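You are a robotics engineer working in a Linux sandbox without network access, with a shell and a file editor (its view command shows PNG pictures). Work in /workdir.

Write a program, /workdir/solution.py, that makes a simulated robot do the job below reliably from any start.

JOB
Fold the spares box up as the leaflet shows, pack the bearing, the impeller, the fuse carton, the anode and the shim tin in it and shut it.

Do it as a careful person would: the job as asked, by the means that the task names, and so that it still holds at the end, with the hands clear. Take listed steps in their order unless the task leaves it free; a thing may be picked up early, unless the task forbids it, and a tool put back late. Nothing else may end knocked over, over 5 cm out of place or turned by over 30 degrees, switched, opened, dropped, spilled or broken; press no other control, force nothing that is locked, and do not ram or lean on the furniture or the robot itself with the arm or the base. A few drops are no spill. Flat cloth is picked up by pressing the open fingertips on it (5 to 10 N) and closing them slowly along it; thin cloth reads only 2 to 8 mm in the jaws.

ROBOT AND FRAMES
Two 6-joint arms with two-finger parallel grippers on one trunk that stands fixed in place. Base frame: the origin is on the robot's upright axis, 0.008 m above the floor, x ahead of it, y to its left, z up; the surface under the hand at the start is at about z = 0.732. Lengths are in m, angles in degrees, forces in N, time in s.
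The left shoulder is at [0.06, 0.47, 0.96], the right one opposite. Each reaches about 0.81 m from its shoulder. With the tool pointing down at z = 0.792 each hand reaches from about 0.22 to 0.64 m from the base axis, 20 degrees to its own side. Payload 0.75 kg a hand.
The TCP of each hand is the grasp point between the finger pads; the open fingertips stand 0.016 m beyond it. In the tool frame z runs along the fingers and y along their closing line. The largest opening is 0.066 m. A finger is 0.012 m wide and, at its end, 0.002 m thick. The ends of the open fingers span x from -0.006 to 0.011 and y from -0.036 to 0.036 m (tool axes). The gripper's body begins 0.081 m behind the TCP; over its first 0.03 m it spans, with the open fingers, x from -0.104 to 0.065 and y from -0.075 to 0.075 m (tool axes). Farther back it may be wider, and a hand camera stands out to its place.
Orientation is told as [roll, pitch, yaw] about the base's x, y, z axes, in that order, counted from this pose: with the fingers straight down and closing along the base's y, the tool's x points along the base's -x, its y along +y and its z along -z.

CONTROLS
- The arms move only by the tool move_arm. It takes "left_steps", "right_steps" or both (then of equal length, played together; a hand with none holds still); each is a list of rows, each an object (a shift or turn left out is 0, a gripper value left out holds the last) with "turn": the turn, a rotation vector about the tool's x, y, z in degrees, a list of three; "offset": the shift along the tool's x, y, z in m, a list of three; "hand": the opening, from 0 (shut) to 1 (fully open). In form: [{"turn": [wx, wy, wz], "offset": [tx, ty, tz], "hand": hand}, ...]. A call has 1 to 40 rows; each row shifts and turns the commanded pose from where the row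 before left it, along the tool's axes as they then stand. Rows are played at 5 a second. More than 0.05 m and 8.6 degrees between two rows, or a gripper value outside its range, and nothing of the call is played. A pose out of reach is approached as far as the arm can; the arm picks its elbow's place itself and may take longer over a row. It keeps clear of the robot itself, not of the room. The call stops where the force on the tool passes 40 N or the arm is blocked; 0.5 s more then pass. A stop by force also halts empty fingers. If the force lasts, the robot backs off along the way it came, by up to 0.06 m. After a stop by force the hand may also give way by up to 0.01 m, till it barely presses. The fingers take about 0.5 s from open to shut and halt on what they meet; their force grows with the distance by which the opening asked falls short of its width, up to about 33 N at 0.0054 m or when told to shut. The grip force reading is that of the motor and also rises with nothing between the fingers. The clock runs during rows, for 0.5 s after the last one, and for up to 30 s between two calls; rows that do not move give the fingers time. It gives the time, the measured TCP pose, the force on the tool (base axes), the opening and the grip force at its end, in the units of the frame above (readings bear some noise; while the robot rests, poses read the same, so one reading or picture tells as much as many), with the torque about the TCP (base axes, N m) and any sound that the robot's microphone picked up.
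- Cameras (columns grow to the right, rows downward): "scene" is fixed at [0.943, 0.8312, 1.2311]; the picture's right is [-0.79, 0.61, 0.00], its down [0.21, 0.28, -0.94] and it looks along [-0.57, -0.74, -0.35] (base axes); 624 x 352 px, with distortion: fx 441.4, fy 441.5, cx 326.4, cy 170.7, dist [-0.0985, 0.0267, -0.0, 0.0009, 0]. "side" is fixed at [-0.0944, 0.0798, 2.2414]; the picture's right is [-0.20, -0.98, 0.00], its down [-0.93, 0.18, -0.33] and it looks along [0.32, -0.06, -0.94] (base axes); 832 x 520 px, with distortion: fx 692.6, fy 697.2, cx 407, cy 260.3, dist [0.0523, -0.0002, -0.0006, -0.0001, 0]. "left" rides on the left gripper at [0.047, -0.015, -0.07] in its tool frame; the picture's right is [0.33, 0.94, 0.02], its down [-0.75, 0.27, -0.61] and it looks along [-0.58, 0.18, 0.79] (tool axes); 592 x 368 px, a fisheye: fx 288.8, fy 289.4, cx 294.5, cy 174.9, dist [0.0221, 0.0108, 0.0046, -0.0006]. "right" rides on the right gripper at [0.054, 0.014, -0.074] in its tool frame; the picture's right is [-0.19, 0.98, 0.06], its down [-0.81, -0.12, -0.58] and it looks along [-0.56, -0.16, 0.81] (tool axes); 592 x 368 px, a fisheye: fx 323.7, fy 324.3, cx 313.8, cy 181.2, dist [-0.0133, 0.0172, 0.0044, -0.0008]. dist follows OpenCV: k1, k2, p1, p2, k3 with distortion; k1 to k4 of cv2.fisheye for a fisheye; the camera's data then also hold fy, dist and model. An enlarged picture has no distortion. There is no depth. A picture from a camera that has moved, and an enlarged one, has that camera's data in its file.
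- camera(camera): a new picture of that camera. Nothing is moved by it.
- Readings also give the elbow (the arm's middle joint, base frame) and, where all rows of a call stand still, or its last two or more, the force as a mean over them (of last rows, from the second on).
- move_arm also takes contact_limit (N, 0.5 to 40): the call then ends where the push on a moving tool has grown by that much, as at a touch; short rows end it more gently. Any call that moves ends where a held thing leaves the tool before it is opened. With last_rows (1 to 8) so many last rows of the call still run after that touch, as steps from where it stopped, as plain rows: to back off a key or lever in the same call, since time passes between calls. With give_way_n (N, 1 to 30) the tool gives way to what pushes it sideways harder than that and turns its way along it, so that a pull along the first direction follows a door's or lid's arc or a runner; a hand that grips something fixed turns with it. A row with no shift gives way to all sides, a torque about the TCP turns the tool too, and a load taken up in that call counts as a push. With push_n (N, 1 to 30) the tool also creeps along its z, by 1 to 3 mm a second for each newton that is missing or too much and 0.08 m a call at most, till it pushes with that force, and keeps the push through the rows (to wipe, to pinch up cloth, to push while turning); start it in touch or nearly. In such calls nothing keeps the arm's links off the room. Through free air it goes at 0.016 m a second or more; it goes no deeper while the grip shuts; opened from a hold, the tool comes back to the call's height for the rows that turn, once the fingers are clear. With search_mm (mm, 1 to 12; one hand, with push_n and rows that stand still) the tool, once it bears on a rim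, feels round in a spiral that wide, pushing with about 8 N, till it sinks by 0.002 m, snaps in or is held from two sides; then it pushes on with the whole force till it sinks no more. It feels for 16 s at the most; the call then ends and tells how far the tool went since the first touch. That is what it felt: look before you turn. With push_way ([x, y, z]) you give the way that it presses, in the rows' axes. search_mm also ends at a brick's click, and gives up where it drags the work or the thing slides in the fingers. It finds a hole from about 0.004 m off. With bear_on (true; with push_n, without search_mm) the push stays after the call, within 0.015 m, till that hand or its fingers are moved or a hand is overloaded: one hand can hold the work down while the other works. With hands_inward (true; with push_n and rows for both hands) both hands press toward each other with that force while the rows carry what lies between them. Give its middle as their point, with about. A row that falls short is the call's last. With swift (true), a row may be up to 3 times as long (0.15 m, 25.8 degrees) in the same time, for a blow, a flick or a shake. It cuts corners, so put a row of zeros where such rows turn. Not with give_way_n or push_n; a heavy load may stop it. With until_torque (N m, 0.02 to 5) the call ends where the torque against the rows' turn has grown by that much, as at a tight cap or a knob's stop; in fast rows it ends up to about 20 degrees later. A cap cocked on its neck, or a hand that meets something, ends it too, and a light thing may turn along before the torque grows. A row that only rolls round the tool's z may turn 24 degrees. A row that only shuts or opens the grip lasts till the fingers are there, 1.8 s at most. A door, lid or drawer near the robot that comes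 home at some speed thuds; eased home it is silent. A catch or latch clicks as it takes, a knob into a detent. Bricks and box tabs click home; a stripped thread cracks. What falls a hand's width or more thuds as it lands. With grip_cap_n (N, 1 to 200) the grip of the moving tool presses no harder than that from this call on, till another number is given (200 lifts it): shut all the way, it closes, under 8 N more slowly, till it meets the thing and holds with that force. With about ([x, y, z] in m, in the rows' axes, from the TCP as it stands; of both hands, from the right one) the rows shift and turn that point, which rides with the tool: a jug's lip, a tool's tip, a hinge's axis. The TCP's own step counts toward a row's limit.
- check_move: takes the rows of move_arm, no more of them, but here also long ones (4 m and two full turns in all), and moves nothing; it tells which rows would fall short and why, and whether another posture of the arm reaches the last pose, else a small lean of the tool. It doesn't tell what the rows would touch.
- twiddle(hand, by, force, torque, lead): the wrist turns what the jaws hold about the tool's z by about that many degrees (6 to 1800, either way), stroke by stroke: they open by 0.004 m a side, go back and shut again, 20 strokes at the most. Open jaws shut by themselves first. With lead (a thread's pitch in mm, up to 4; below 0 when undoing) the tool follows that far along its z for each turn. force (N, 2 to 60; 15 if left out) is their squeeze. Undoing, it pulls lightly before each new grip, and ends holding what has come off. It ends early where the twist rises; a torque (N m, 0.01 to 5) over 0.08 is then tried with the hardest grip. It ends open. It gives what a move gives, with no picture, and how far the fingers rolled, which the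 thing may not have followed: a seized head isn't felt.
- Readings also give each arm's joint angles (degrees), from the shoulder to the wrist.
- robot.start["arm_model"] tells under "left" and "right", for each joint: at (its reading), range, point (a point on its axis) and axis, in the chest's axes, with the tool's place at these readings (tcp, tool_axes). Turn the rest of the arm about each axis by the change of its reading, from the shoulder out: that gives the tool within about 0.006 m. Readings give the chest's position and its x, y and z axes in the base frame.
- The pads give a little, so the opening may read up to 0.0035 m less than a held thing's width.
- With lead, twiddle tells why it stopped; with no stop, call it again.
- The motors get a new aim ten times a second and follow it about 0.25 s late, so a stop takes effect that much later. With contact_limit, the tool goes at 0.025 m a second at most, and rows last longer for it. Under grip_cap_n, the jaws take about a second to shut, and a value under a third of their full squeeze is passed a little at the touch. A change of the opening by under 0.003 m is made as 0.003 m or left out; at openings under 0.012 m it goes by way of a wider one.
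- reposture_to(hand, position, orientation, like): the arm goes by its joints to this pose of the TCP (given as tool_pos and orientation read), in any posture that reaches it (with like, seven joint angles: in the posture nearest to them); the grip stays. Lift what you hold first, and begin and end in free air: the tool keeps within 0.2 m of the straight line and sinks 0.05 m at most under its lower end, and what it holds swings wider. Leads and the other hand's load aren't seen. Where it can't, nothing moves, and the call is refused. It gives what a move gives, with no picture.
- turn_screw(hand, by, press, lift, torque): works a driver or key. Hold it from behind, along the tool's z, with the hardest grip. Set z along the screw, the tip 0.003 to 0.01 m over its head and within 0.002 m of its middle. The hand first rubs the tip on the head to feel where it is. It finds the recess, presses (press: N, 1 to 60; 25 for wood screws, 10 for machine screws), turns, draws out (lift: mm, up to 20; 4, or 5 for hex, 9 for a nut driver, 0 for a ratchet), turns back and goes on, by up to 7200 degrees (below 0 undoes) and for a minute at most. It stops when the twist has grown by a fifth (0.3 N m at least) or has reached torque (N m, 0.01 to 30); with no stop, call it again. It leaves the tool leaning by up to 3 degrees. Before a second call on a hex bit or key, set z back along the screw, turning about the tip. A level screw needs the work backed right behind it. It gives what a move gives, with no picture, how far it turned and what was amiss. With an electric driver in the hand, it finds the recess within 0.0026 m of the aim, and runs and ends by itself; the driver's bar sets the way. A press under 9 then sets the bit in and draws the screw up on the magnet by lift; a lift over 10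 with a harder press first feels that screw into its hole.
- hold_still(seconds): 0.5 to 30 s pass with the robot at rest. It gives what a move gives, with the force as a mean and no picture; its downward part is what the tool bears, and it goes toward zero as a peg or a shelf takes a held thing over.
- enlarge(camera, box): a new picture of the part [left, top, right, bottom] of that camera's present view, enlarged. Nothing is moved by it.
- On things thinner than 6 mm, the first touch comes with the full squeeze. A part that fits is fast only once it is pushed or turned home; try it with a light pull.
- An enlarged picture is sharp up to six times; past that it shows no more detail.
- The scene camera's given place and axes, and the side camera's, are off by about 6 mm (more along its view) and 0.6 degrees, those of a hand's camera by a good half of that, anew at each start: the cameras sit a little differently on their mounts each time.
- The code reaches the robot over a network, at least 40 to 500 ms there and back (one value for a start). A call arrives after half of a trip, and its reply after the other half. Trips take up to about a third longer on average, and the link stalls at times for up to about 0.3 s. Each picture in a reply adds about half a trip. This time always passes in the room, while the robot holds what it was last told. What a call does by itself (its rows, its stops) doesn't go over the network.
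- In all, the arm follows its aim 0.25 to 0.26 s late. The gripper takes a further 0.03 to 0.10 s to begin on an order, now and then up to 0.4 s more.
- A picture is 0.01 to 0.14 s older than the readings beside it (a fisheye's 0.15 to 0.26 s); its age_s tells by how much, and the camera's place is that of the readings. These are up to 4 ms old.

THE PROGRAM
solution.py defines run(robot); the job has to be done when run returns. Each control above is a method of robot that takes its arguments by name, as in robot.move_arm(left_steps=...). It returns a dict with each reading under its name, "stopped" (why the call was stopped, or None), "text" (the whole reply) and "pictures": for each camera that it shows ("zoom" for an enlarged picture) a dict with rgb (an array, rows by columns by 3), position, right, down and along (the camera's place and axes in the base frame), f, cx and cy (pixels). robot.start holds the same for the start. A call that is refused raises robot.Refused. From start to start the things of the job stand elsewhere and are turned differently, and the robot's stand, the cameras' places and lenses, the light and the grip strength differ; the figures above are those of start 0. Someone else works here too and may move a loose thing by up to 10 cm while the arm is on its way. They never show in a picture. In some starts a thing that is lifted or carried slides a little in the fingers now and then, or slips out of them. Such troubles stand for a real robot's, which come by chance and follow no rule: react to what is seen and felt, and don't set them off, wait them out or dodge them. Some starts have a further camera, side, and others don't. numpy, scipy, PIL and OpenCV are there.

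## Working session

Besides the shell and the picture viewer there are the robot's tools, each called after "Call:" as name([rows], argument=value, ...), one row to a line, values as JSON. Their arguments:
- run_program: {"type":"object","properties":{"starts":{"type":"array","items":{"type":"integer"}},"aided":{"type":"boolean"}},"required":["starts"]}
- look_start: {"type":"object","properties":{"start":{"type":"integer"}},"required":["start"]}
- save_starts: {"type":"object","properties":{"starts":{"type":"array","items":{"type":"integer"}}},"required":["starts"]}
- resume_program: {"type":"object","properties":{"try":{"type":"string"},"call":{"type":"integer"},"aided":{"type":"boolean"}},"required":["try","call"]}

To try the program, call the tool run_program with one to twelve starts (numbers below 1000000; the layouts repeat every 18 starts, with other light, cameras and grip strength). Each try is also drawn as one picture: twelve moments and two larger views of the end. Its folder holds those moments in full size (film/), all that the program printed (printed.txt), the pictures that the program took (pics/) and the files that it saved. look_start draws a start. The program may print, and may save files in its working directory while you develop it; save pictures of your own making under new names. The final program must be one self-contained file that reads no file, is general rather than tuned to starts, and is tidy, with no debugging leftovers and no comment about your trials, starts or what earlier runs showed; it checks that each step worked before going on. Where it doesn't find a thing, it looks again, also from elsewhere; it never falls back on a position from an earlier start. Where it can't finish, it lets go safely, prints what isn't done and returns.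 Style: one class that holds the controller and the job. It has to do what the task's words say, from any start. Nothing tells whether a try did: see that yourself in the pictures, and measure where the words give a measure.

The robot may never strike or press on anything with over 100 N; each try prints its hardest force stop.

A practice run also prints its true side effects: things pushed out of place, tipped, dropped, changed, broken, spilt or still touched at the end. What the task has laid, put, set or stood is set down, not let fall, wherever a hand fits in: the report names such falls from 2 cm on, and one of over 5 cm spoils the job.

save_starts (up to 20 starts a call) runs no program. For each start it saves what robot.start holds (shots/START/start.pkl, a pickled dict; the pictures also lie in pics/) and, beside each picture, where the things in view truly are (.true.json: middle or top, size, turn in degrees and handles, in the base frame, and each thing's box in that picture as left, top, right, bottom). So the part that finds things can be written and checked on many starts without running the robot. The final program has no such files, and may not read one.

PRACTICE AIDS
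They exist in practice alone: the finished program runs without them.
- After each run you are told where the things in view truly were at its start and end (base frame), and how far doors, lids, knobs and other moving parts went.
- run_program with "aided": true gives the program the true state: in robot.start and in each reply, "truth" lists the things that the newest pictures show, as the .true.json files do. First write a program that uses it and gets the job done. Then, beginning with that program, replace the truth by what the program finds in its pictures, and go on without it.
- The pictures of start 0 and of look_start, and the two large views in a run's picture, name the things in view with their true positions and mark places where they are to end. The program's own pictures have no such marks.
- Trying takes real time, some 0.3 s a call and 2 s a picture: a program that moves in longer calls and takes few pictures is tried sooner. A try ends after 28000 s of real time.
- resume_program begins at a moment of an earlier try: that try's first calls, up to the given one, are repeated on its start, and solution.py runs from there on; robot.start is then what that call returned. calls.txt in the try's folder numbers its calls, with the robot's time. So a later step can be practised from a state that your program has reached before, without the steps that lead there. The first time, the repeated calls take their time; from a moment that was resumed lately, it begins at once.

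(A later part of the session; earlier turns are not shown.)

```bash
cd /workdir && dev/pc 092_start301 583 587 595 599 607 611 617 621; sed -n 1,262p src/b_motion.py; sed -n 1,40p src/a_strokes.py
```

```text
138 138
['638_right.png', '642_right.png', '651_right.png', '655_right.png', '663_right.png', '667_right.png', '674_right.png', '678_right.png']
class SparesBox:
    """The controller and the job. A step that goes wrong raises RuntimeError."""

    def __init__(self, robot):
        self.robot, self.reply = robot, robot.start
        self.aim, self.sent = {}, {}  # joint angles meant, and joint angles commanded for them
        self.way = {hand: np.zeros(6) for hand in HANDS}  # the way each joint moved last
        self.trim = {hand: 0 for hand in HANDS}  # extra shoulder command of a pressing hand
        self.adrift = set(HANDS)  # hands whose commanded pose is known only roughly
        self.zero = {hand: np.zeros(6) for hand in HANDS}  # true joint angles less their readings
        self.mount = {hand: np.eye(4) for hand in HANDS}  # true place of each camera in its given one
        self.stand = {hand: np.eye(4) for hand in HANDS}  # takes each arm from its given place to its true one
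        self.lenses, self.colours = {}, {}  # a sample picture of each camera, and the tints it sees
        self.random = np.random.default_rng(0)
        self.busy = None  # a hand that has to stay where it is, though it neither grips nor presses
        self.box, self.leaflet, self.table, self.spares = None, None, None, {}
        self.shapes, self.upset = {}, set()  # how each spare lies, and those that may have tumbled
        self.packed, self.load = {}, None  # places of spares in the box's frame, and the spare in the jaws
        self.angles, self.loose = dict.fromkeys(PANELS, 0.), []  # fold angles, and the panels that the step may move
        self.surveyed, self.clicked = False, False  # whether the blank has been found, and the tabs have been heard
        self.outcomes = [{}]  # changes of the angles that the arms have to allow for

    # ------------------------------------------------------------ moving

    def call(self, name, **arguments):
        reply = getattr(self.robot, name)(**arguments)
        if "left_tool_pos" in reply:
            self.reply = reply
        self.clicked |= "click" in reply["text"]
        return reply

    def opening(self, hand):
        return 1000 * self.reply[hand + "_opening"]

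    def read_pose(self, hand):
        roll, pitch, heading = self.reply[hand + "_orientation"]
        place = 1000 * np.array(self.reply[hand + "_tool_pos"])
        return at(*place) @ rz(heading) @ ry(pitch) @ rx(roll) @ ry(180) @ TCP_TO_HAND

    def true_joints(self, hand):
        return joints(hand, self.read_pose(hand)) + self.zero[hand]

    def postures(self, hand, poses):
        """Joint angles for poses of the base frame."""
        return joints(hand, inv(self.stand[hand]) @ poses)

    def reached(self, hand):
        return inv(self.box) @ self.stand[hand] @ forward(hand, self.true_joints(hand))

    def aimed(self, hand):
        return inv(self.box) @ self.stand[hand] @ forward(hand, self.aim[hand])

    def command(self, hand, q):
        return q - self.zero[hand] - lag(hand, q, self.way[hand]) + [0, self.trim[hand], 0, 0, 0, 0]

    def anchor(self, hand, q):
        """Give the arm an absolute command in free air, since rows only tell changes."""
        tcp = forward(hand, q) @ inv(TCP_TO_HAND)
        orientation = Rotation.from_matrix((tcp @ ry(180))[:3, :3]).as_euler("xyz", degrees=True)
        self.call("reposture_to", hand=hand, position=(tcp[:3, 3] / 1000).tolist(), orientation=orientation.tolist(),
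                  like=np.insert(q * JOINT_SIGN[hand], 2, 0).tolist())
        self.sent[hand], self.way[hand] = q, np.zeros(6)
        self.aim[hand] = q + self.zero[hand] + lag(hand, q, self.way[hand])
        self.adrift.discard(hand)

    def rows_to(self, hand, command, opening):
        whole = to_vector(inv(forward(hand, self.sent[hand])) @ forward(hand, command))
        count = 1 + int(max(norm(whole[:3]) / 45, norm(whole[3:]) / 8))
        tcps = forward(hand, np.linspace(self.sent[hand], command, count + 1)) @ inv(TCP_TO_HAND)
        self.sent[hand] = command
        grip = {} if opening is None else {"hand": float(np.clip(opening / JAWS, 0, 1))}
        return [{"offset": (v[:3] / 1000).tolist(), "turn": v[3:].tolist(), **grip}
                for v in to_vector(inv(tcps[:-1]) @ tcps[1:])]

    def play(self, hand, path, openings=None, **options):
        """Move through joint angles, a row each, with commands that allow for the joints' lag."""
        waiting = []
        for q, opening in zip(path, np.broadcast_to(openings, len(path))):
            change = q - self.aim[hand]
            way = np.where(np.abs(change) > .01, np.sign(change), self.way[hand])
            if self.trim[hand]:
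                way[1] = 1
            reverses = way[1] != self.way[hand][1] and abs(change[1]) > .17
            self.way[hand] = way
            if reverses:
                waiting.append((self.command(hand, self.aim[hand]), opening))
            waiting.append((self.command(hand, q), opening))
            self.aim[hand] = q
        while waiting:
            rows, owners = [], []
            for index, (command, opening) in enumerate(waiting):
                if len(rows) > 34:
                    break
                rows += self.rows_to(hand, command, opening)
                owners += [index] * (len(rows) - len(owners))
            reply = self.call("move_arm", **{hand + "_steps": rows}, **options)
            stopped = reply["stopped"] or "out of reach" in reply["text"] and f"the {hand} hand does not reach"
            if not stopped:
                waiting = waiting[owners[-1] + 1:]
                continue
            # A stop resets the commands of both hands to where they are.
            for each in HANDS:
                self.sent[each] = joints(each, self.read_pose(each))
                self.adrift.add(each)
            if self.load or "left the tool" not in stopped:
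                self.aim[hand], self.trim[hand] = self.true_joints(hand), 0
                raise RuntimeError(stopped)
            self.play(OTHER[hand], [self.aim[OTHER[hand]]])
            row = next((int(word) for word in stopped.split() if word.isdigit()), 1)
            waiting = waiting[owners[min(max(row, 1), len(owners)) - 1]:]

    def can_follow(self, hand, path):
        return self.joint_room(hand, path).min() > UTMOST and np.abs(np.diff([self.aim[hand], *path], axis=0)).max() < 60

    def go(self, hand, poses, openings=None, step=12, **options):
        """Move in straight lines through poses of the box frame; a list of openings goes with the poses."""
        poses = np.reshape(poses, (-1, 4, 4))
        last, path, marks = self.aimed(hand), [], [0]
        for pose in poses:
            change = to_vector(inv(last) @ pose)
            count = int(max(1, np.ceil(norm(change[:3]) / step - .01), np.ceil(norm(change[3:]) / 6.5)))
            path += [last @ from_vector(change * (i + 1) / count) for i in range(count)]
            marks.append(len(path))
            last = pose
        if np.ndim(openings):
            openings = np.interp(np.arange(len(path)) + 1, marks, np.r_[self.opening(hand), openings])
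        path = self.postures(hand, self.box @ np.array(path))
        require(self.can_follow(hand, path), f"the {hand} hand does not reach")
        self.play(hand, path, openings, **options)

    def grip(self, hand, opening, force=200):
        self.play(hand, [self.aim[hand]], opening, grip_cap_n=force)
        return self.opening(hand)

    def give(self, hand):
        """Degrees by which the shoulder yields to a newton under the fingertips."""
        return norm((forward(hand, self.aim[hand])[:3, 3] - SHOULDER[hand])[:2]) / SHOULDER_STIFFNESS

    def deflection(self, hand):
        """How far each joint is from where it would rest in free air."""
        return joints(hand, self.read_pose(hand)) - self.sent[hand] - lag(hand, self.aim[hand], self.way[hand])

    def set_press(self, hand, force):
        """Press down by the shoulder alone from the next move on; a lower Cartesian aim would drag the card."""
        self.trim[hand] = force * self.give(hand) + .3 if force else 0

    def press(self, hand, force):
        self.set_press(hand, force)
        for _ in range(4):
            self.play(hand, [self.aim[hand]])
            missing = force * self.give(hand) + self.deflection(hand)[1]
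            if missing < .17:
                return
            self.trim[hand] += 1.15 * missing
        raise RuntimeError(f"the {hand} hand finds nothing to press on")

    def rise(self, hand, height, opening=None):
        """Lift the hand to that height: straight up, or else by the shoulder alone."""
        self.set_press(hand, 0)
        lift = height - self.aimed(hand)[2, 3]
        if lift > 8:
            lifts = np.linspace(0, lift, 2 + int(lift / 20))[1:]
            path = self.postures(hand, self.box @ at(z=lifts) @ self.aimed(hand))
            if not self.can_follow(hand, path):
                path = self.aim[hand] - np.outer(lifts, [0, .1, 0, 0, 0, 0])
            self.play(hand, path, opening)

    # ------------------------------------------------------------ planning

    def joint_room(self, hand, q):
        read = q - self.zero[hand]
        return np.minimum(3 * np.minimum(read - JOINT_LOW, JOINT_HIGH - read).min(-1), read[..., 2] - JOINT_LOW[2])

    def scene_distance(self, points):
        """Distance from the leaflet, the stand behind it, and the ribs of the wall at the top's right end."""
        width, height = LEAFLET_SIZE
        local = apply(inv(self.leaflet), points)
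        return np.min([beyond(apply(ry(-LEAFLET_LEAN), local), (0, -width / 2, -20), (200, width / 2, height)),
                       beyond(local, *REAR_STAND), local[..., 1] - self.table[0, 1] - RIB_DEPTH], 0)

    def room(self, hand, q, opening=JAWS, alone=True, off_box=False, loaded=False):
        """Least margin of the arm at these joint angles: to its limits, the robot, the top and what stands there."""
        given, radii = balls(hand, q, opening, loaded)
        centres = apply(self.stand[hand], given)
        height = centres[..., 2] - self.box[2, 3]
        commanded, _ = balls(hand, q - self.zero[hand], opening, loaded)
        gaps = [beyond(centres, *PLATE) - 4, beyond(commanded, *PLATE) - 18,
                np.maximum(norm((commanded - SHOULDER[hand])[..., :2]) - TURRET[0], commanded[..., 2] - TURRET[1]),
                np.where(np.arange(len(radii)) < 8, np.inf, height)]
        if self.leaflet is not None:
            gaps.append(self.scene_distance(centres))
        for place in [*self.spares.values(), *(self.box @ slot for slot in self.packed.values() if off_box)]:
            gaps.append(np.maximum(norm(centres[..., :2] - place[:2, 3]) - 28, height - 21))
        for changes in self.outcomes if off_box else ():
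            gaps.append(box_distance(apply(inv(self.box), centres), {**self.angles, **changes}, PIECES[1:]))
        margin = np.minimum((np.min(gaps, 0) - radii).min(-1), self.joint_room(hand, q))
        return margin if alone else np.minimum(margin, self.gap_to_other(hand, given, radii) - 10)

    def gap_to_other(self, hand, centres, radii):
        others, sizes = balls(OTHER[hand], self.aim[OTHER[hand]], self.opening(OTHER[hand]))
        return ((norm(centres[..., None, :] - others) - sizes).min(-1) - radii).min(-1)

    def margins(self, hand, paths, boxes, opening=JAWS, **context):
        """Least margin of each path (choices, poses) with the box at each place."""
        q = self.postures(hand, boxes[..., None, None, :, :] @ paths)
        wraps = np.abs(np.diff(q, axis=-2)).max((-1, -2), initial=0) > 150
        return np.minimum(self.room(hand, q, opening, **context).min(-1), 25) - 100 * wraps

    def merits(self, hand, paths, boxes, opening=JAWS, **context):
        return self.margins(hand, paths, boxes, opening, **context) - np.linspace(0, 5, len(paths))

    def choose(self, hand, paths, opening=JAWS):
        """The variant of a stroke that leaves the arm the most room; the other hand makes way if it is free."""
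        other = OTHER[hand]
        free = not self.trim[other] and self.busy != other and self.opening(other) > 15
        merits = self.merits(hand, paths, self.box, opening, alone=free)
        require(merits.max() > -10, f"there is no room for the {hand} hand")
        path = paths[merits.argmax()]
        if free and self.gap_to_other(hand, *balls(hand, self.postures(hand, self.box @ path), JAWS)).min() < 45:
            self.park(other)
        return path

    def choose_hand(self, paths):
        hand = max(HANDS[::-1], key=lambda each: self.merits(each, paths, self.box).max())
        return hand, self.choose(hand, paths)

    def travel(self, hand, pose, opening=JAWS):
        """Go to a pose of the box frame by the shortest route through free air; an opening of None keeps the grip."""
        self.set_press(hand, 0)
        start, end = self.box @ self.aimed(hand), self.box @ pose
        require(self.joint_room(hand, self.postures(hand, end)) > UTMOST, f"the {hand} hand does not reach")
        routes = []
        for lift in (0, 25, 55, 95, 145, 200):
            high_start, high_end = (at(z=max(start[2, 3], end[2, 3]) + lift - each[2, 3]) @ each for each in (start, end))
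            for via in ([high_start], [high_end], [high_start, high_end], [high_start, HOME[hand], high_end]):
                stops = self.postures(hand, np.array([start, *via, end]))
                path = np.vstack([np.linspace(a, b, 1 + int(np.ceil(norm((b - a) * [2, 2, 1.5, 1, 1, 1]) / 7)))[1:]
                                  for a, b in zip(stops, stops[1:])] + [stops[-1:]])
                margin = self.room(hand, path, max(opening or 0, self.opening(hand)), alone=False, off_box=True,
                                   loaded=opening is None)
                margin = np.minimum(margin, forward(hand, path)[:, 2, 3] - self.box[2, 3] - 15)
                routes.append((len(path) + (np.maximum(22 - margin, 0) ** 2).sum() / 10, path))
        if hand in self.adrift or np.abs(self.deflection(hand) / [.5, 1.3, .9, 1, 1, 1]).max() > 1:
            with suppress(self.robot.Refused):
                self.anchor(hand, self.sent[hand])
        self.play(hand, min(routes, key=lambda route: route[0])[1], opening)

    def park(self, hand):
        if norm(forward(hand, self.aim[hand])[:3, 3] - HOME[hand][:3, 3]) > 30:
            self.travel(hand, inv(self.box) @ HOME[hand])

# ---------------------------------------------------------------- the strokes
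# Each gives its variants as an array (variants, poses, 4, 4) of hand poses in the box frame, the preferred one first.

def variants(stroke, *options):
    return np.array([stroke(*choice) for choice in product(*options)])


def lid_frame(back, lid=0):
    return at(0, 81.7) @ rx(back) @ at(0, 49.2) @ rx(lid) @ at(0, -130.9)


def tipped(angle):
    return at(0, -83, angle * .7) @ rx(angle) @ at(0, 83)


def holding(xs, ys, leans, headings):
    """Both open fingertips come down on the card."""
    return variants(lambda x, y, lean, heading: tool(x, y, [75, 17, 5], 0, lean, heading), xs, ys, leans, headings)


PINS = {LEFT: holding((0, 20, -20), (50,), (28, 38), (90, -90)), RIGHT: holding((0,), (-20,), (-27, -18), (-90,))}
ENDS = {RIGHT: -1, LEFT: 1}  # the end of the box at which each hand works
BACK_PIN = holding((0,), (62,), (-25, -35), (-90, -75))
BACKSTOP = variants(lambda heading: tool(0, [-135, -85], [60, 40], 0, -55, heading), (90, -90))
LID_PAT = variants(lambda lean, heading: tool(0, -58, [100, 49], 0, lean, heading), (-10, 0), (-90, 90))


def side_pin(g, end):
    return holding((-15 * g, 12 - 13 * g), (55 * end,), (30 * end, 40 * end), (-90, 90))


def wall_grip(leans=(0,), headings=(0, 180)):
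    """The fingers come down on both faces of the finished front wall."""
    return variants(lambda lean, x, heading: tool(x, -78.4, [75, 22], 0, lean, heading), leans, (0, -30, 30), headings)


STRADDLE_REACH = {"far side": 49, "near side": 49, "wall top": 54.6}


def straddle(panel):
```

View /tmp/m.png

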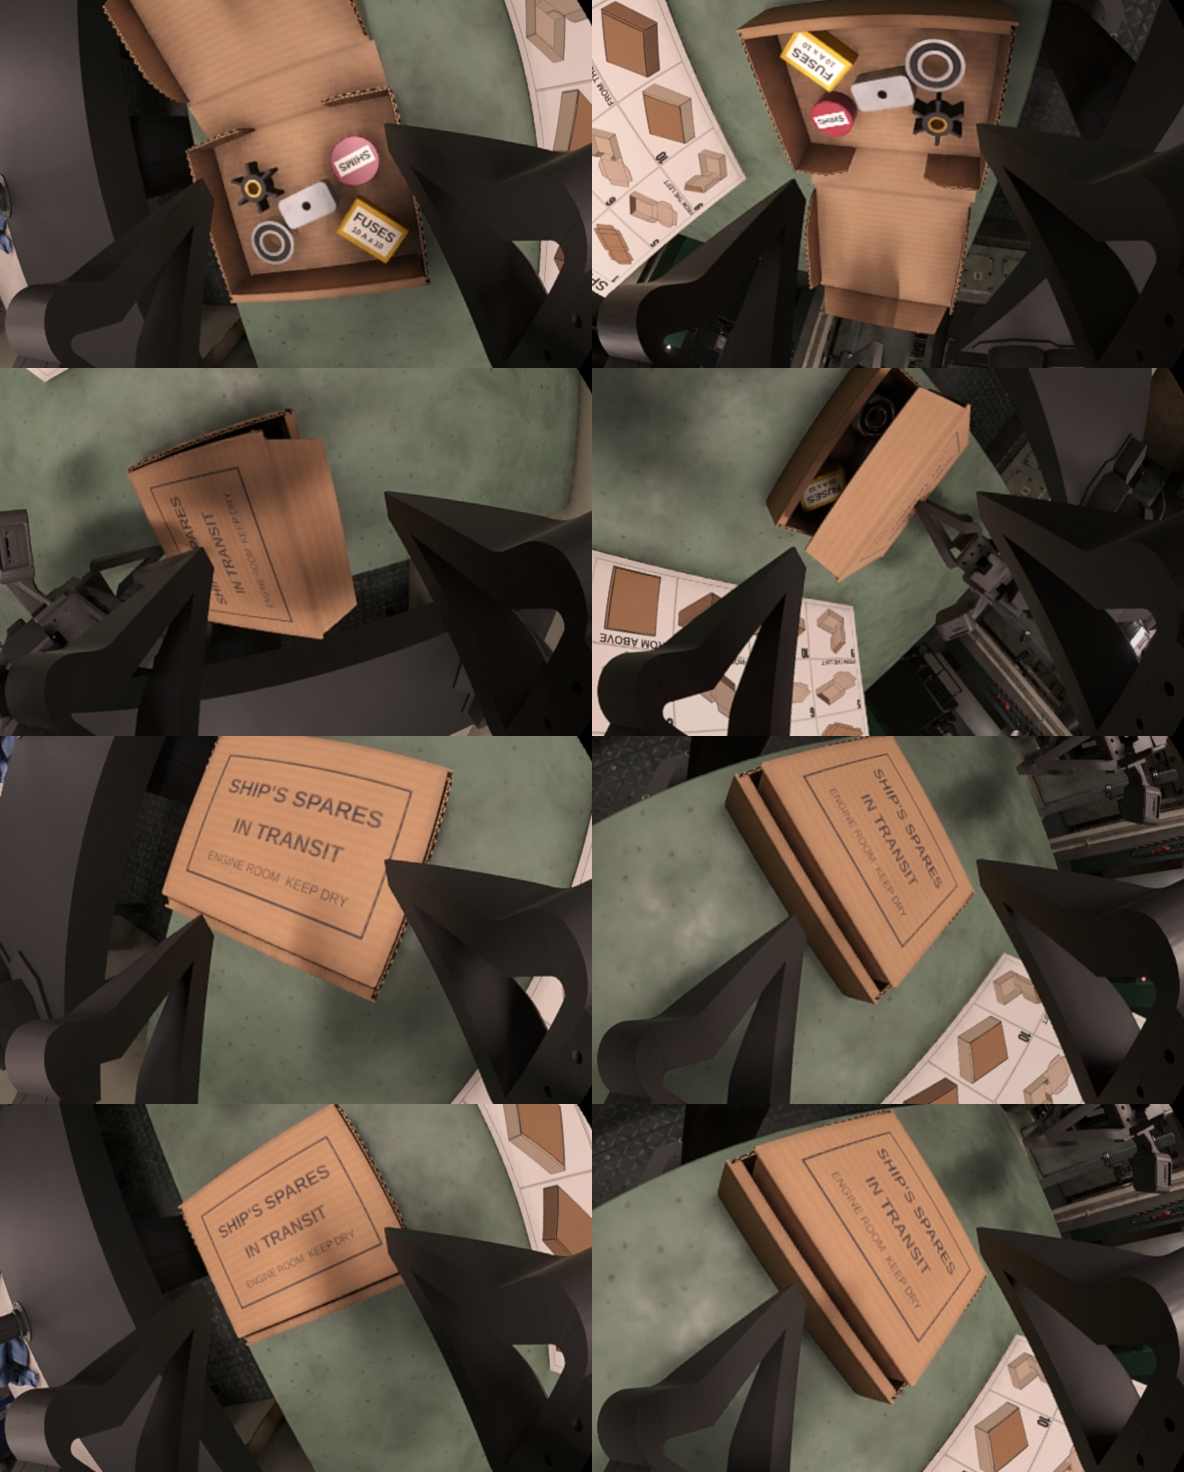

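```bash
cd /workdir && grep camera runs/092_start301/calls.txt | awk '$1>470 && $1<580 {printf "%s ", $1}'; echo; sed -n 86,160p src/d_look.py; sed -n 205,275p src/a_head.py
```

```text
472 474 476 479 481 491 493 495 498 500 511 514 516 519 521 531 533 535 537 540 542 553 555 557 560 562 572 574 576 
                return pictures
            self.box, self.angles = box, before
        raise RuntimeError("the box's outline does not match")

    def on_top(self, points, margin=0):
        """Whether points lie over the open part of the top, in front of the leaflet or beside it."""
        x, y, _ = np.moveaxis(apply(inv(self.leaflet), points), -1, 0)
        depth = np.where(np.abs(y) < LEAFLET_SIZE[0] / 2 + 12 + margin, -12, 260)
        (front, right), (_, left) = self.table
        return np.min([x - front, depth - x, y - right, left - y], 0) > margin

    def detect(self, picture, shape):
        """The best match for a spare in a picture: its likeness and its place."""
        logs = np.log(cv2.GaussianBlur(picture["rgb"].astype("f4"), (0, 0), .6) + 15)
        tints = np.dstack([logs[..., 1], logs[..., 0] - logs[..., 1], logs[..., 2] - logs[..., 1]])
        camera = self.camera(picture)
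        shaded = (camera @ inv(picture["seat"]) - self.box)[2, 3] < 55  # by the hand itself, so brightness tells little
        weights = np.array([.35 if shaded else 1, 2.5, 1.5])
        place, foot = at(*(camera[:2, 3] + 150 * camera[:2, 2]), self.box[2, 3] - 1.5), np.zeros(3)
        for cell, half, angles in ((2.5, 320, range(0, 180, 15)), (1.2, 50, range(-28, 29, 4)), (.7, 44, (-2, 0, 2))):
            offsets = np.arange(-half, half + .1, cell)
            points = apply(place, np.stack(np.broadcast_arrays(offsets, offsets[:, None], shape.height), -1))
            pixels = project(picture, apply(inv(camera), points)).astype("f4")
            image = cv2.remap(tints, pixels, None, cv2.INTER_LINEAR, borderMode=cv2.BORDER_REPLICATE)
            possible = self.from_above(picture, shrink(picture["clear"], 15), points) * self.on_top(points)
            scores = np.array([likeness(image, weights, shape, angle, cell, foot) for angle in angles]) * possible
            index, row, column = np.unravel_index(scores.argmax(), scores.shape)
            place = place @ at(offsets[column], offsets[row]) @ rz(angles[index])
            eye = (inv(place) @ camera)[:3, 3]
            foot = eye * shape.height / eye[2]
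            if scores.max() < .25:
                break
        return scores.max(), place

    def spot(self, pictures, name, expected=None):
        """Note where a spare is, if one of the pictures shows it; where it is expected, a weaker likeness will do."""
        best = least = .62
        for picture, shape in product(pictures, SPARES[name] if name in self.upset else SPARES[name][:1]):
            score, place = self.detect(picture, shape)
            score += .24 * (expected is not None and norm((place - expected)[:2, 3]) < 20)
            if score > best:
                best, self.spares[name], self.shapes[name] = score, place, shape
        return best > least

    def seek(self, names, near, pictures=()):
        """Look the top over, beginning near a place, till these spares are found."""
        unseen = apply(self.leaflet, list(product(range(-330, 200, 45), range(-540, 560, 45), [20])))
        unseen, names = unseen[self.on_top(unseen, 15)], list(names)
        while True:
            names = [name for name in names if not (pictures and self.spot(pictures, name))]
            for picture in pictures:
                eye = self.camera(picture)[:3, 3]
                rings = unseen[:, None] + apply(rz(np.arange(0, 360, 45)), [(35, 0, 0)])[:, 0]
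                whole = self.from_above(picture, picture["clear"], rings).min(1) > .5
                unseen = unseen[~whole | (norm((unseen - eye)[:, :2]) > .7 * (eye - unseen)[:, 2])]
            if not names or not len(unseen):
                return not names
            first = unseen[norm(unseen - near[:3, 3]).argmin()]
            hand = LEFT if first[1] > 0 else RIGHT
            homeward = (SHOULDER[hand] - first) * (1, 1, 0)
            direction = unit(homeward) * np.clip(norm(homeward) / 350 - 1.2, 0, .9) + (0, 0, 1)
            self.park(OTHER[hand])
            patch = apply(inv(self.box), unseen[norm(unseen - first) < 125])
            pictures = [self.view(hand, patch, direction @ self.box[:3, :3], 270)]
            unseen = unseen[norm(unseen - first) > 50]

                       [mirrored([(90.8, -184.8), (93.6, -137.4)]), tab, [(-x, y) for x, y in tab]]),
        "back wall": ("base", (0, 81.7, 90), [mirrored([(96.7, 81.7), (96.7, 131.7)])]),
        "lid": ("back wall", (0, 130.9, 90), [mirrored([(93, 130.9), (93, 284.8)])]),
        "flap": ("lid", (0, 283.8, 90), [mirrored([(87, 283.8), (75.4, 324)])])}
    for g, name in SIDES.items():
        def flip(outline):
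            return [[(g * x, y) for x, y in outline]]
        side, outward = name + " side", 90 - 90 * g
        panels[side] = ("base", (g * 96.6, 0, outward), flip([(96.6, -79), (145.2, -79), (145.2, 79), (96.6, 79)]))
        panels[name + " front ear"] = (side, (0, -78.2, -90), flip(
            [(100, -138.2), (133.3, -138.2), (143.3, -119), (143.3, -78.2), (100, -78.2)]))
        panels[name + " back ear"] = (side, (0, 78.3, 90), flip(
            [(100, 78.3), (143.3, 78.3), (143.3, 115.3), (133.3, 134.8), (100, 134.8)]))
        panels[name + " wing"] = ("lid", (g * 92, 0, outward), flip(
            [(92, 137.5), (100.5, 139), (108.5, 144.4), (117, 154), (125, 166.5), (132.6, 182), (132.6, 261), (92, 277)]))
    return panels


PANELS = blank_panels()
CREASE = {name: at(x, y) @ rz(a) for name, (_, (x, y, a), _) in PANELS.items()}
FROM_CREASE = {name: inv(frame) for name, frame in CREASE.items()}
PIECES = [(name, np.array([(x, y, z) for z in (-1.5, 1.5) for x, y in outline]))
          for name, (_, _, outlines) in PANELS.items() for outline in outlines]
FRONT_FOLDED = {"front wall": 89.5, "wall top": 88, "inner wall": 91, "far side": 89, "near side": 89,
                "far front ear": 90, "near front ear": 90}
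AJAR = {"back wall": 56, "lid": 30}  # where a lid that was brought over springs back to
SHUT = {"lid": 91, "back wall": 88, "flap": 88}
LEAFLET_SIZE, LEAFLET_LEAN = (420, 300), 30  # its frame lies in the middle of its foot, with x into it
REAR_STAND, RIB_DEPTH = np.array([(185, -230, -20), (500, 320, 280)]), 75


def panel_frames(angles):
    """For each panel, the frame that takes its points from the flat blank to the folded box."""
    frames = {}
    for name, (parent, _, _) in PANELS.items():
        frames[name] = frames.get(parent, np.eye(4))
        if angles.get(name):
            frames[name] = frames[name] @ CREASE[name] @ ry(-angles[name]) @ FROM_CREASE[name]
    return frames


def prisms(frame, angles):
    frames = panel_frames(angles)
    return [apply(frame @ frames[name], corners) for name, corners in PIECES]


def rim(corners):
    """Short stretches (n, 2, 3) along the edges of both faces of a prism."""
    lines = [np.linspace(a, b, 2 + int(norm(b - a) / 3)) for face in np.split(corners, 2)
             for a, b in zip(face, np.roll(face, 1, 0))]
    return np.vstack([np.stack([line[:-1], line[1:]], 1) for line in lines])


STRETCHES = np.vstack([rim(corners) for _, corners in PIECES])
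STRETCH_PANEL = np.concatenate([[list(PANELS).index(name)] * len(rim(corners)) for name, corners in PIECES])
TAB_SLOTS = np.vstack([rim(np.array([(g * x, y, z) for z in (-1.5, 1.5) for x, y in
                                     ((35, -77), (72, -77), (72, -72.5), (35, -72.5))])) for g in SIDES])


def stretches(frame, angles, which=slice(None)):
    return apply((frame @ np.array(list(panel_frames(angles).values())))[STRETCH_PANEL[which]], STRETCHES[which])


def box_distance(points, angles, pieces=PIECES):
    """Distance of points (box frame) from the nearest panel."""
    frames = panel_frames(angles)
    return np.min([beyond(apply(inv(frames[name]), points), corners.min(0), corners.max(0))
                   for name, corners in pieces], 0)


# ---------------------------------------------------------------- the hand cameras
```

```bash
cd /workdir && dev/pc 092_start301 511 531 553 572 && cat dev/full.py && cat dev/wrap.py
```

```text
138 138
['564_left.png', '584_right.png', '607_right.png', '627_left.png']
import sys; sys.path.insert(0,'/workdir/dev')
from wrap import *
def run(robot): drive(Dev(robot))
"""dev subclass: truth logging, checkpoints"""
import sys,pickle,time,traceback; sys.path.insert(0,'/workdir')
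from main import *
import main
from PIL import Image
np.set_printoptions(suppress=True,linewidth=200,precision=1)
TN={'left side':'near side','right side':'far side','left front ear':'near front ear','right front ear':'far front ear','left back ear':'near back ear','right back ear':'far back ear','left lid wing':'near wing','right lid wing':'far wing','lid flap':'flap'}
short=lambda n:''.join(w[0] for w in n.split()) if n not in('far wing','near wing','flap') else {'far wing':'fW','near wing':'nW','flap':'fl'}[n]
class Dev(SparesBox):
    def __init__(s,robot,resume=None):
        super().__init__(robot); s.n=0; s.true={}; s.tt={}; s.cams=robot.start['pictures']
        if resume: s.__dict__.update(pickle.load(open(resume,'rb')))
        if resume and not s.shapes: s.shapes={n:v[0] for n,v in SPARES.items()}
        s.pics=[]; s.shots=[]; s.t0=time.time(); s.logf=open('log.txt','w'); s.eat(robot.start)
    def log(s,*a): print(*a,file=s.logf,flush=True)
    def eat(s,r):
        s.fresh={}
        for t in r.get('truth') or []:
            s.tt[t['name']]=t
            if 'now' in t: n=t['name'][11:]; s.true[TN.get(n,n)]=s.fresh[TN.get(n,n)]=t['now']
    def err(s):
        t=s.tt.get('spares box')
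        if t is None or s.box is None: return ''
        e=apply(inv(s.box),[1000*np.array(t['centre'])])[0]
        return f"@{e[0]:.0f},{e[1]:.0f},{e[2]:.0f},{t['yaw']-yaw(s.box):.0f}"+(f" tilt{t['tilt']}" if t['tilt'] else '')
    def call(s,name,**kw):
        old=dict(s.true); r=super().call(name,**kw); s.n+=1; s.eat(r)
        if name in('move_arm','reposture_to'):
            h=LEFT if 'left_steps' in kw or kw.get('hand')==LEFT else RIGHT
            fs=[f.name for f in traceback.extract_stack() if f.filename.endswith(('main.py','solution.py')) and f.name not in('call','play','run','attempt','<lambda>','work','go','<genexpr>')]
            extra=[l[:150] for l in r['text'].split('\n') if not l.startswith(('left_','right_','left joints','right joints','time_s','chest','head pan','stops so far')) and l.strip() and 'stopped: None' not in l]
            ch=' '.join(f"{short(k)}{v:.0f}" for k,v in s.fresh.items() if abs(v-old.get(k,0))>=1.5)
            s.log(s.n,h[0],'/'.join(fs[-2:]),s.reached(h)[:3,3].round().astype(int),f"w{s.opening(h):.0f} N{r[h+'_grip_force']:.0f} P{-s.deflection(h)[1]/s.give(h):.0f}" if name=='move_arm' else 'w0 N0 P0',ch,s.err(),*extra)
        return r
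    def load_offset(s,*a):
        v=super().load_offset(*a); s.log(f'OFF {v:.0f}'); return v
    def snap(s,h):
        p=super().snap(h); p.update(n=s.n,true=dict(s.true),tt=dict(s.tt),box=s.box,angles=dict(s.angles)); s.pics.append(p); return p
    def true_box(s):
        P=[];W=[]
        for n,p in(('back wall',(0,81.7)),('front wall',(0,-81.8)),('left side',(-96.6,0)),('right side',(96.6,0))):
            t=s.tt.get('spares box '+n)
            if TN.get(n,n) in s.fresh: P.append(p); W.append(t['pivot'][:2])
        t=s.tt['spares box']; P=np.c_[P+[(0,0)],np.zeros(len(P)+1)]; W=1000*np.array(W+[t['centre'][:2]])
        x=least_squares(lambda x:np.r_[(apply(at(x[0],x[1])@rz(x[2]),P)[:,:2]-W).ravel(),x[2]-t['yaw']],[0,0,0]).x
        return at(x[0],x[1],s.box[2,3])@rz(x[2])
    def sync(s):
        if not s.tt: return
        s.call('hold_still',seconds=.5); s.box=getattr(s,'corr',np.eye(4))@s.true_box(); s.angles.update({k:v for k,v in s.true.items() if k in PANELS})
    def old(s,f):
        d=pickle.load(open(f,'rb')); s.box=d['B'].copy(); s.box[:3,3]*=1000; s.adrift=set(); s.n=d['n']; s.cams=d['cams']
        for h in HANDS:
            for k in('zero','aim','sent'): getattr(s,k)[h]=np.degrees(d[k][h])
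            s.way[h]=d['way'][h]; s.trim[h]=np.degrees(d['trim'][h][1]); s.backlash[h]=np.zeros(6)
    def zoom(s,p=(0,50,40),half=220,cam='scene'):
        c=s.cams[cam]; P=np.array([c['right'],c['down'],c['along']])@(apply(s.box,[p])[0]-1000*np.array(c['position'])); u,v=c['cx']+c['f']*P[0]/P[2],c['cy']+c['f']*P[1]/P[2]; H,W=c['rgb'].shape[:2]; a=half/P[2]*c['f']
        s.show(s.call('enlarge',camera=cam,box=[int(max(0,u-a)),int(max(0,v-a*H/W)),int(min(W,u+a)),int(min(H,v+a*H/W))])['pictures']['zoom']['rgb'])
    def show(s,im):
        s.shots.append(cv2.resize(im,(592,368))); sheet(s.shots,'sheet.png')
    def mark(s,name):
        pickle.dump({k:v for k,v in s.__dict__.items() if k not in('robot','pics','logf','pictures','shots')},open(name+'.pkl','wb'))
        if name=='end': pickle.dump([{k:v for k,v in p.items() if k not in('card','top','clear')} for p in s.pics],open('pics.pkl','wb'))
        s.log('MARK',name,s.n,f"t={s.reply['time_s']:.0f} real={time.time()-s.t0:.0f}")
    def report(s,e): s.log('FAIL',s.i,e); print(s.i,str(e)[:45]); s.zoom()
    def spare(s,n): t=s.tt[n]; return s.corr@at(*1000*np.array(t['centre'][:2]),s.box[2,3]-1.5)@rz(t['yaw'])
    def seek(s,names,*a):
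        if s.tt and not hasattr(s,'corr'): s.call('hold_still',seconds=.5); s.corr=s.box@inv(s.true_box())
        n=len(s.pics); r=super().seek(names,*a); s.log('SEEK',r,len(s.pics)-n,list(s.spares)); return r
    def detect(s,p,sh):
        sc,pl=super().detect(p,sh); n,k=next((n,v.index(sh)) for n,v in SPARES.items() if sh in v)
        if sc>.55 or s.i: s.log(f"DET {n}/{k} z{s.camera(p)[2,3]-s.box[2,3]:.0f} {sc:.2f}",(inv(s.spare(n))@pl)[:2,3].round() if n in s.tt else '',f"pic{p['n']}")
        return sc,pl
    def estimate(s,P,exp):
        P[0].update(exp=dict(exp),count=len(P)); t=time.time(); q=super().estimate(P,exp); e=to_vector(inv(s.corr@s.true_box())@s.box)[[0,1,5]].round().astype(int) if s.tt else ''
        s.log(f'{s.n} LOOK q{q:.2f} {time.time()-t:.0f}s',e,' '.join(f"{short(n)}{s.angles[n]:.0f}/{s.true.get(n,0):.0f}" for n in PANELS if n in exp or abs(s.angles[n]-s.true.get(n,s.angles[n]))>10)); return q
def drive(s,first=0,last=99):
    try:
        for s.i,(task,*step) in list(enumerate(s.steps()))[first:last]:
            if not s.attempt(*step): print('gave up'); return
            s.mark(f's{s.i}')
        if last>19: s.let_go(); s.park(RIGHT); s.park(LEFT); print('DONE')
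    except Exception: s.log(traceback.format_exc()); print(traceback.format_exc()[-200:])
    finally: s.mark('end')
def load(run,k,name):
    """offline: state + pictures"""
    import glob,os
    d=glob.glob(f'/workdir/runs/{run:03d}_start{k}')[0]; s=Dev.__new__(Dev); s.__dict__.update(pickle.load(open(f'{d}/{name}.pkl','rb'))); s.logf=sys.stdout; s.outcomes=[{}]; s.loose=[]; s.__dict__.setdefault('stand',{h:np.eye(4) for h in HANDS})
    s.pics=pickle.load(open(d+'/pics.pkl','rb')); s.dir=d; s.table=None if run<62 else s.table; s.random=np.random.default_rng(0); s.lenses={h:s.label(next(p for p in s.pics if p['hand']==h)) for h in HANDS if any(p['hand']==h for p in s.pics)}; return s
def overlay(s,p,box=None,angles=None):
    im=p['rgb'].copy(); view=inv(s.camera(p))@(s.box if box is None else box)
    for c in prisms(view,s.angles if angles is None else angles):
        c=c[len(c)//2:]; pts=np.linspace(c,np.roll(c,-1,0),8,axis=1).reshape(-1,3); cv2.polylines(im,[(project(p,pts)*8).astype('i4')],True,(0,0,255),1,cv2.LINE_AA,3)
    if 'edges' in p:
        for e,c in zip(p['edges'],((255,0,0),(0,255,0))):
            for u,v in project(p,e[:,0]).round().astype(int): im[max(v-1,0):v+1,max(u-1,0):u+1]=c
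    if s.leaflet is not None:
        c=apply(inv(s.camera(p))@s.leaflet@ry(30),[(0,-210,0),(0,210,0),(0,210,300),(0,-210,300)]); pts=np.linspace(c,np.roll(c,-1,0),20,axis=1).reshape(-1,3); cv2.polylines(im,[(project(p,pts)*8).astype('i4')],True,(255,0,255),1,cv2.LINE_AA,3)
    return im
def sheet(ims,name='/tmp/m.png',n=3,scale=1):
    ims=[cv2.resize(i,None,fx=scale,fy=scale,interpolation=cv2.INTER_AREA) for i in ims]; ims+=[ims[0]*0]*(-len(ims)%n)
    Image.fromarray(np.vstack([np.hstack(ims[k:k+n]) for k in range(0,len(ims),n)])).save(name)
SURV={0:60,3:60,8:60,9:60,**{k:61 for k in(1,2,4,5,6,7,10,11,12)}}
def surv(k):
    s=load(SURV[k],k,'s0'); s.all=s.pics; s.pics=[p for p in s.pics if p['n']<=s.n]; return s
def why(s,h,paths,o=JAWS,box=None):
    """per variant: worst pose and limiting term"""
    for v in paths:
        q=s.postures(h,(s.box if box is None else box)@v); g,r=balls(h,q,o); c=apply(s.stand[h],g); cm=balls(h,q-s.zero[h],o)[0]; z=c[...,2]-s.box[2,3]; rd=q-s.zero[h]
        T={'plate':beyond(cm,*PLATE)-18-r,'turret':np.maximum(norm((cm-SHOULDER[h])[...,:2])-TURRET[0],cm[...,2]-TURRET[1])-r,'top':np.where(np.arange(len(r))<8,999,z)-r,'scene':s.scene_distance(c)-r,'joint':3*np.minimum(rd-JOINT_LOW,JOINT_HIGH-rd),'other':s.gap_to_other(h,g,r)[:,None]-10,'wrap':150-np.abs(np.diff(q,axis=0))}
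        T.update({n:np.maximum(norm(c[...,:2]-p[:2,3])-28,z-21)-r for n,p in s.spares.items()})
        print(' '.join(f"{k}{tuple(int(i) for i in np.unravel_index(a.argmin(),a.shape))}={a.min():.0f}" for k,a in T.items() if a.min()<8) or 'ok',end=' | ')
    print()
```

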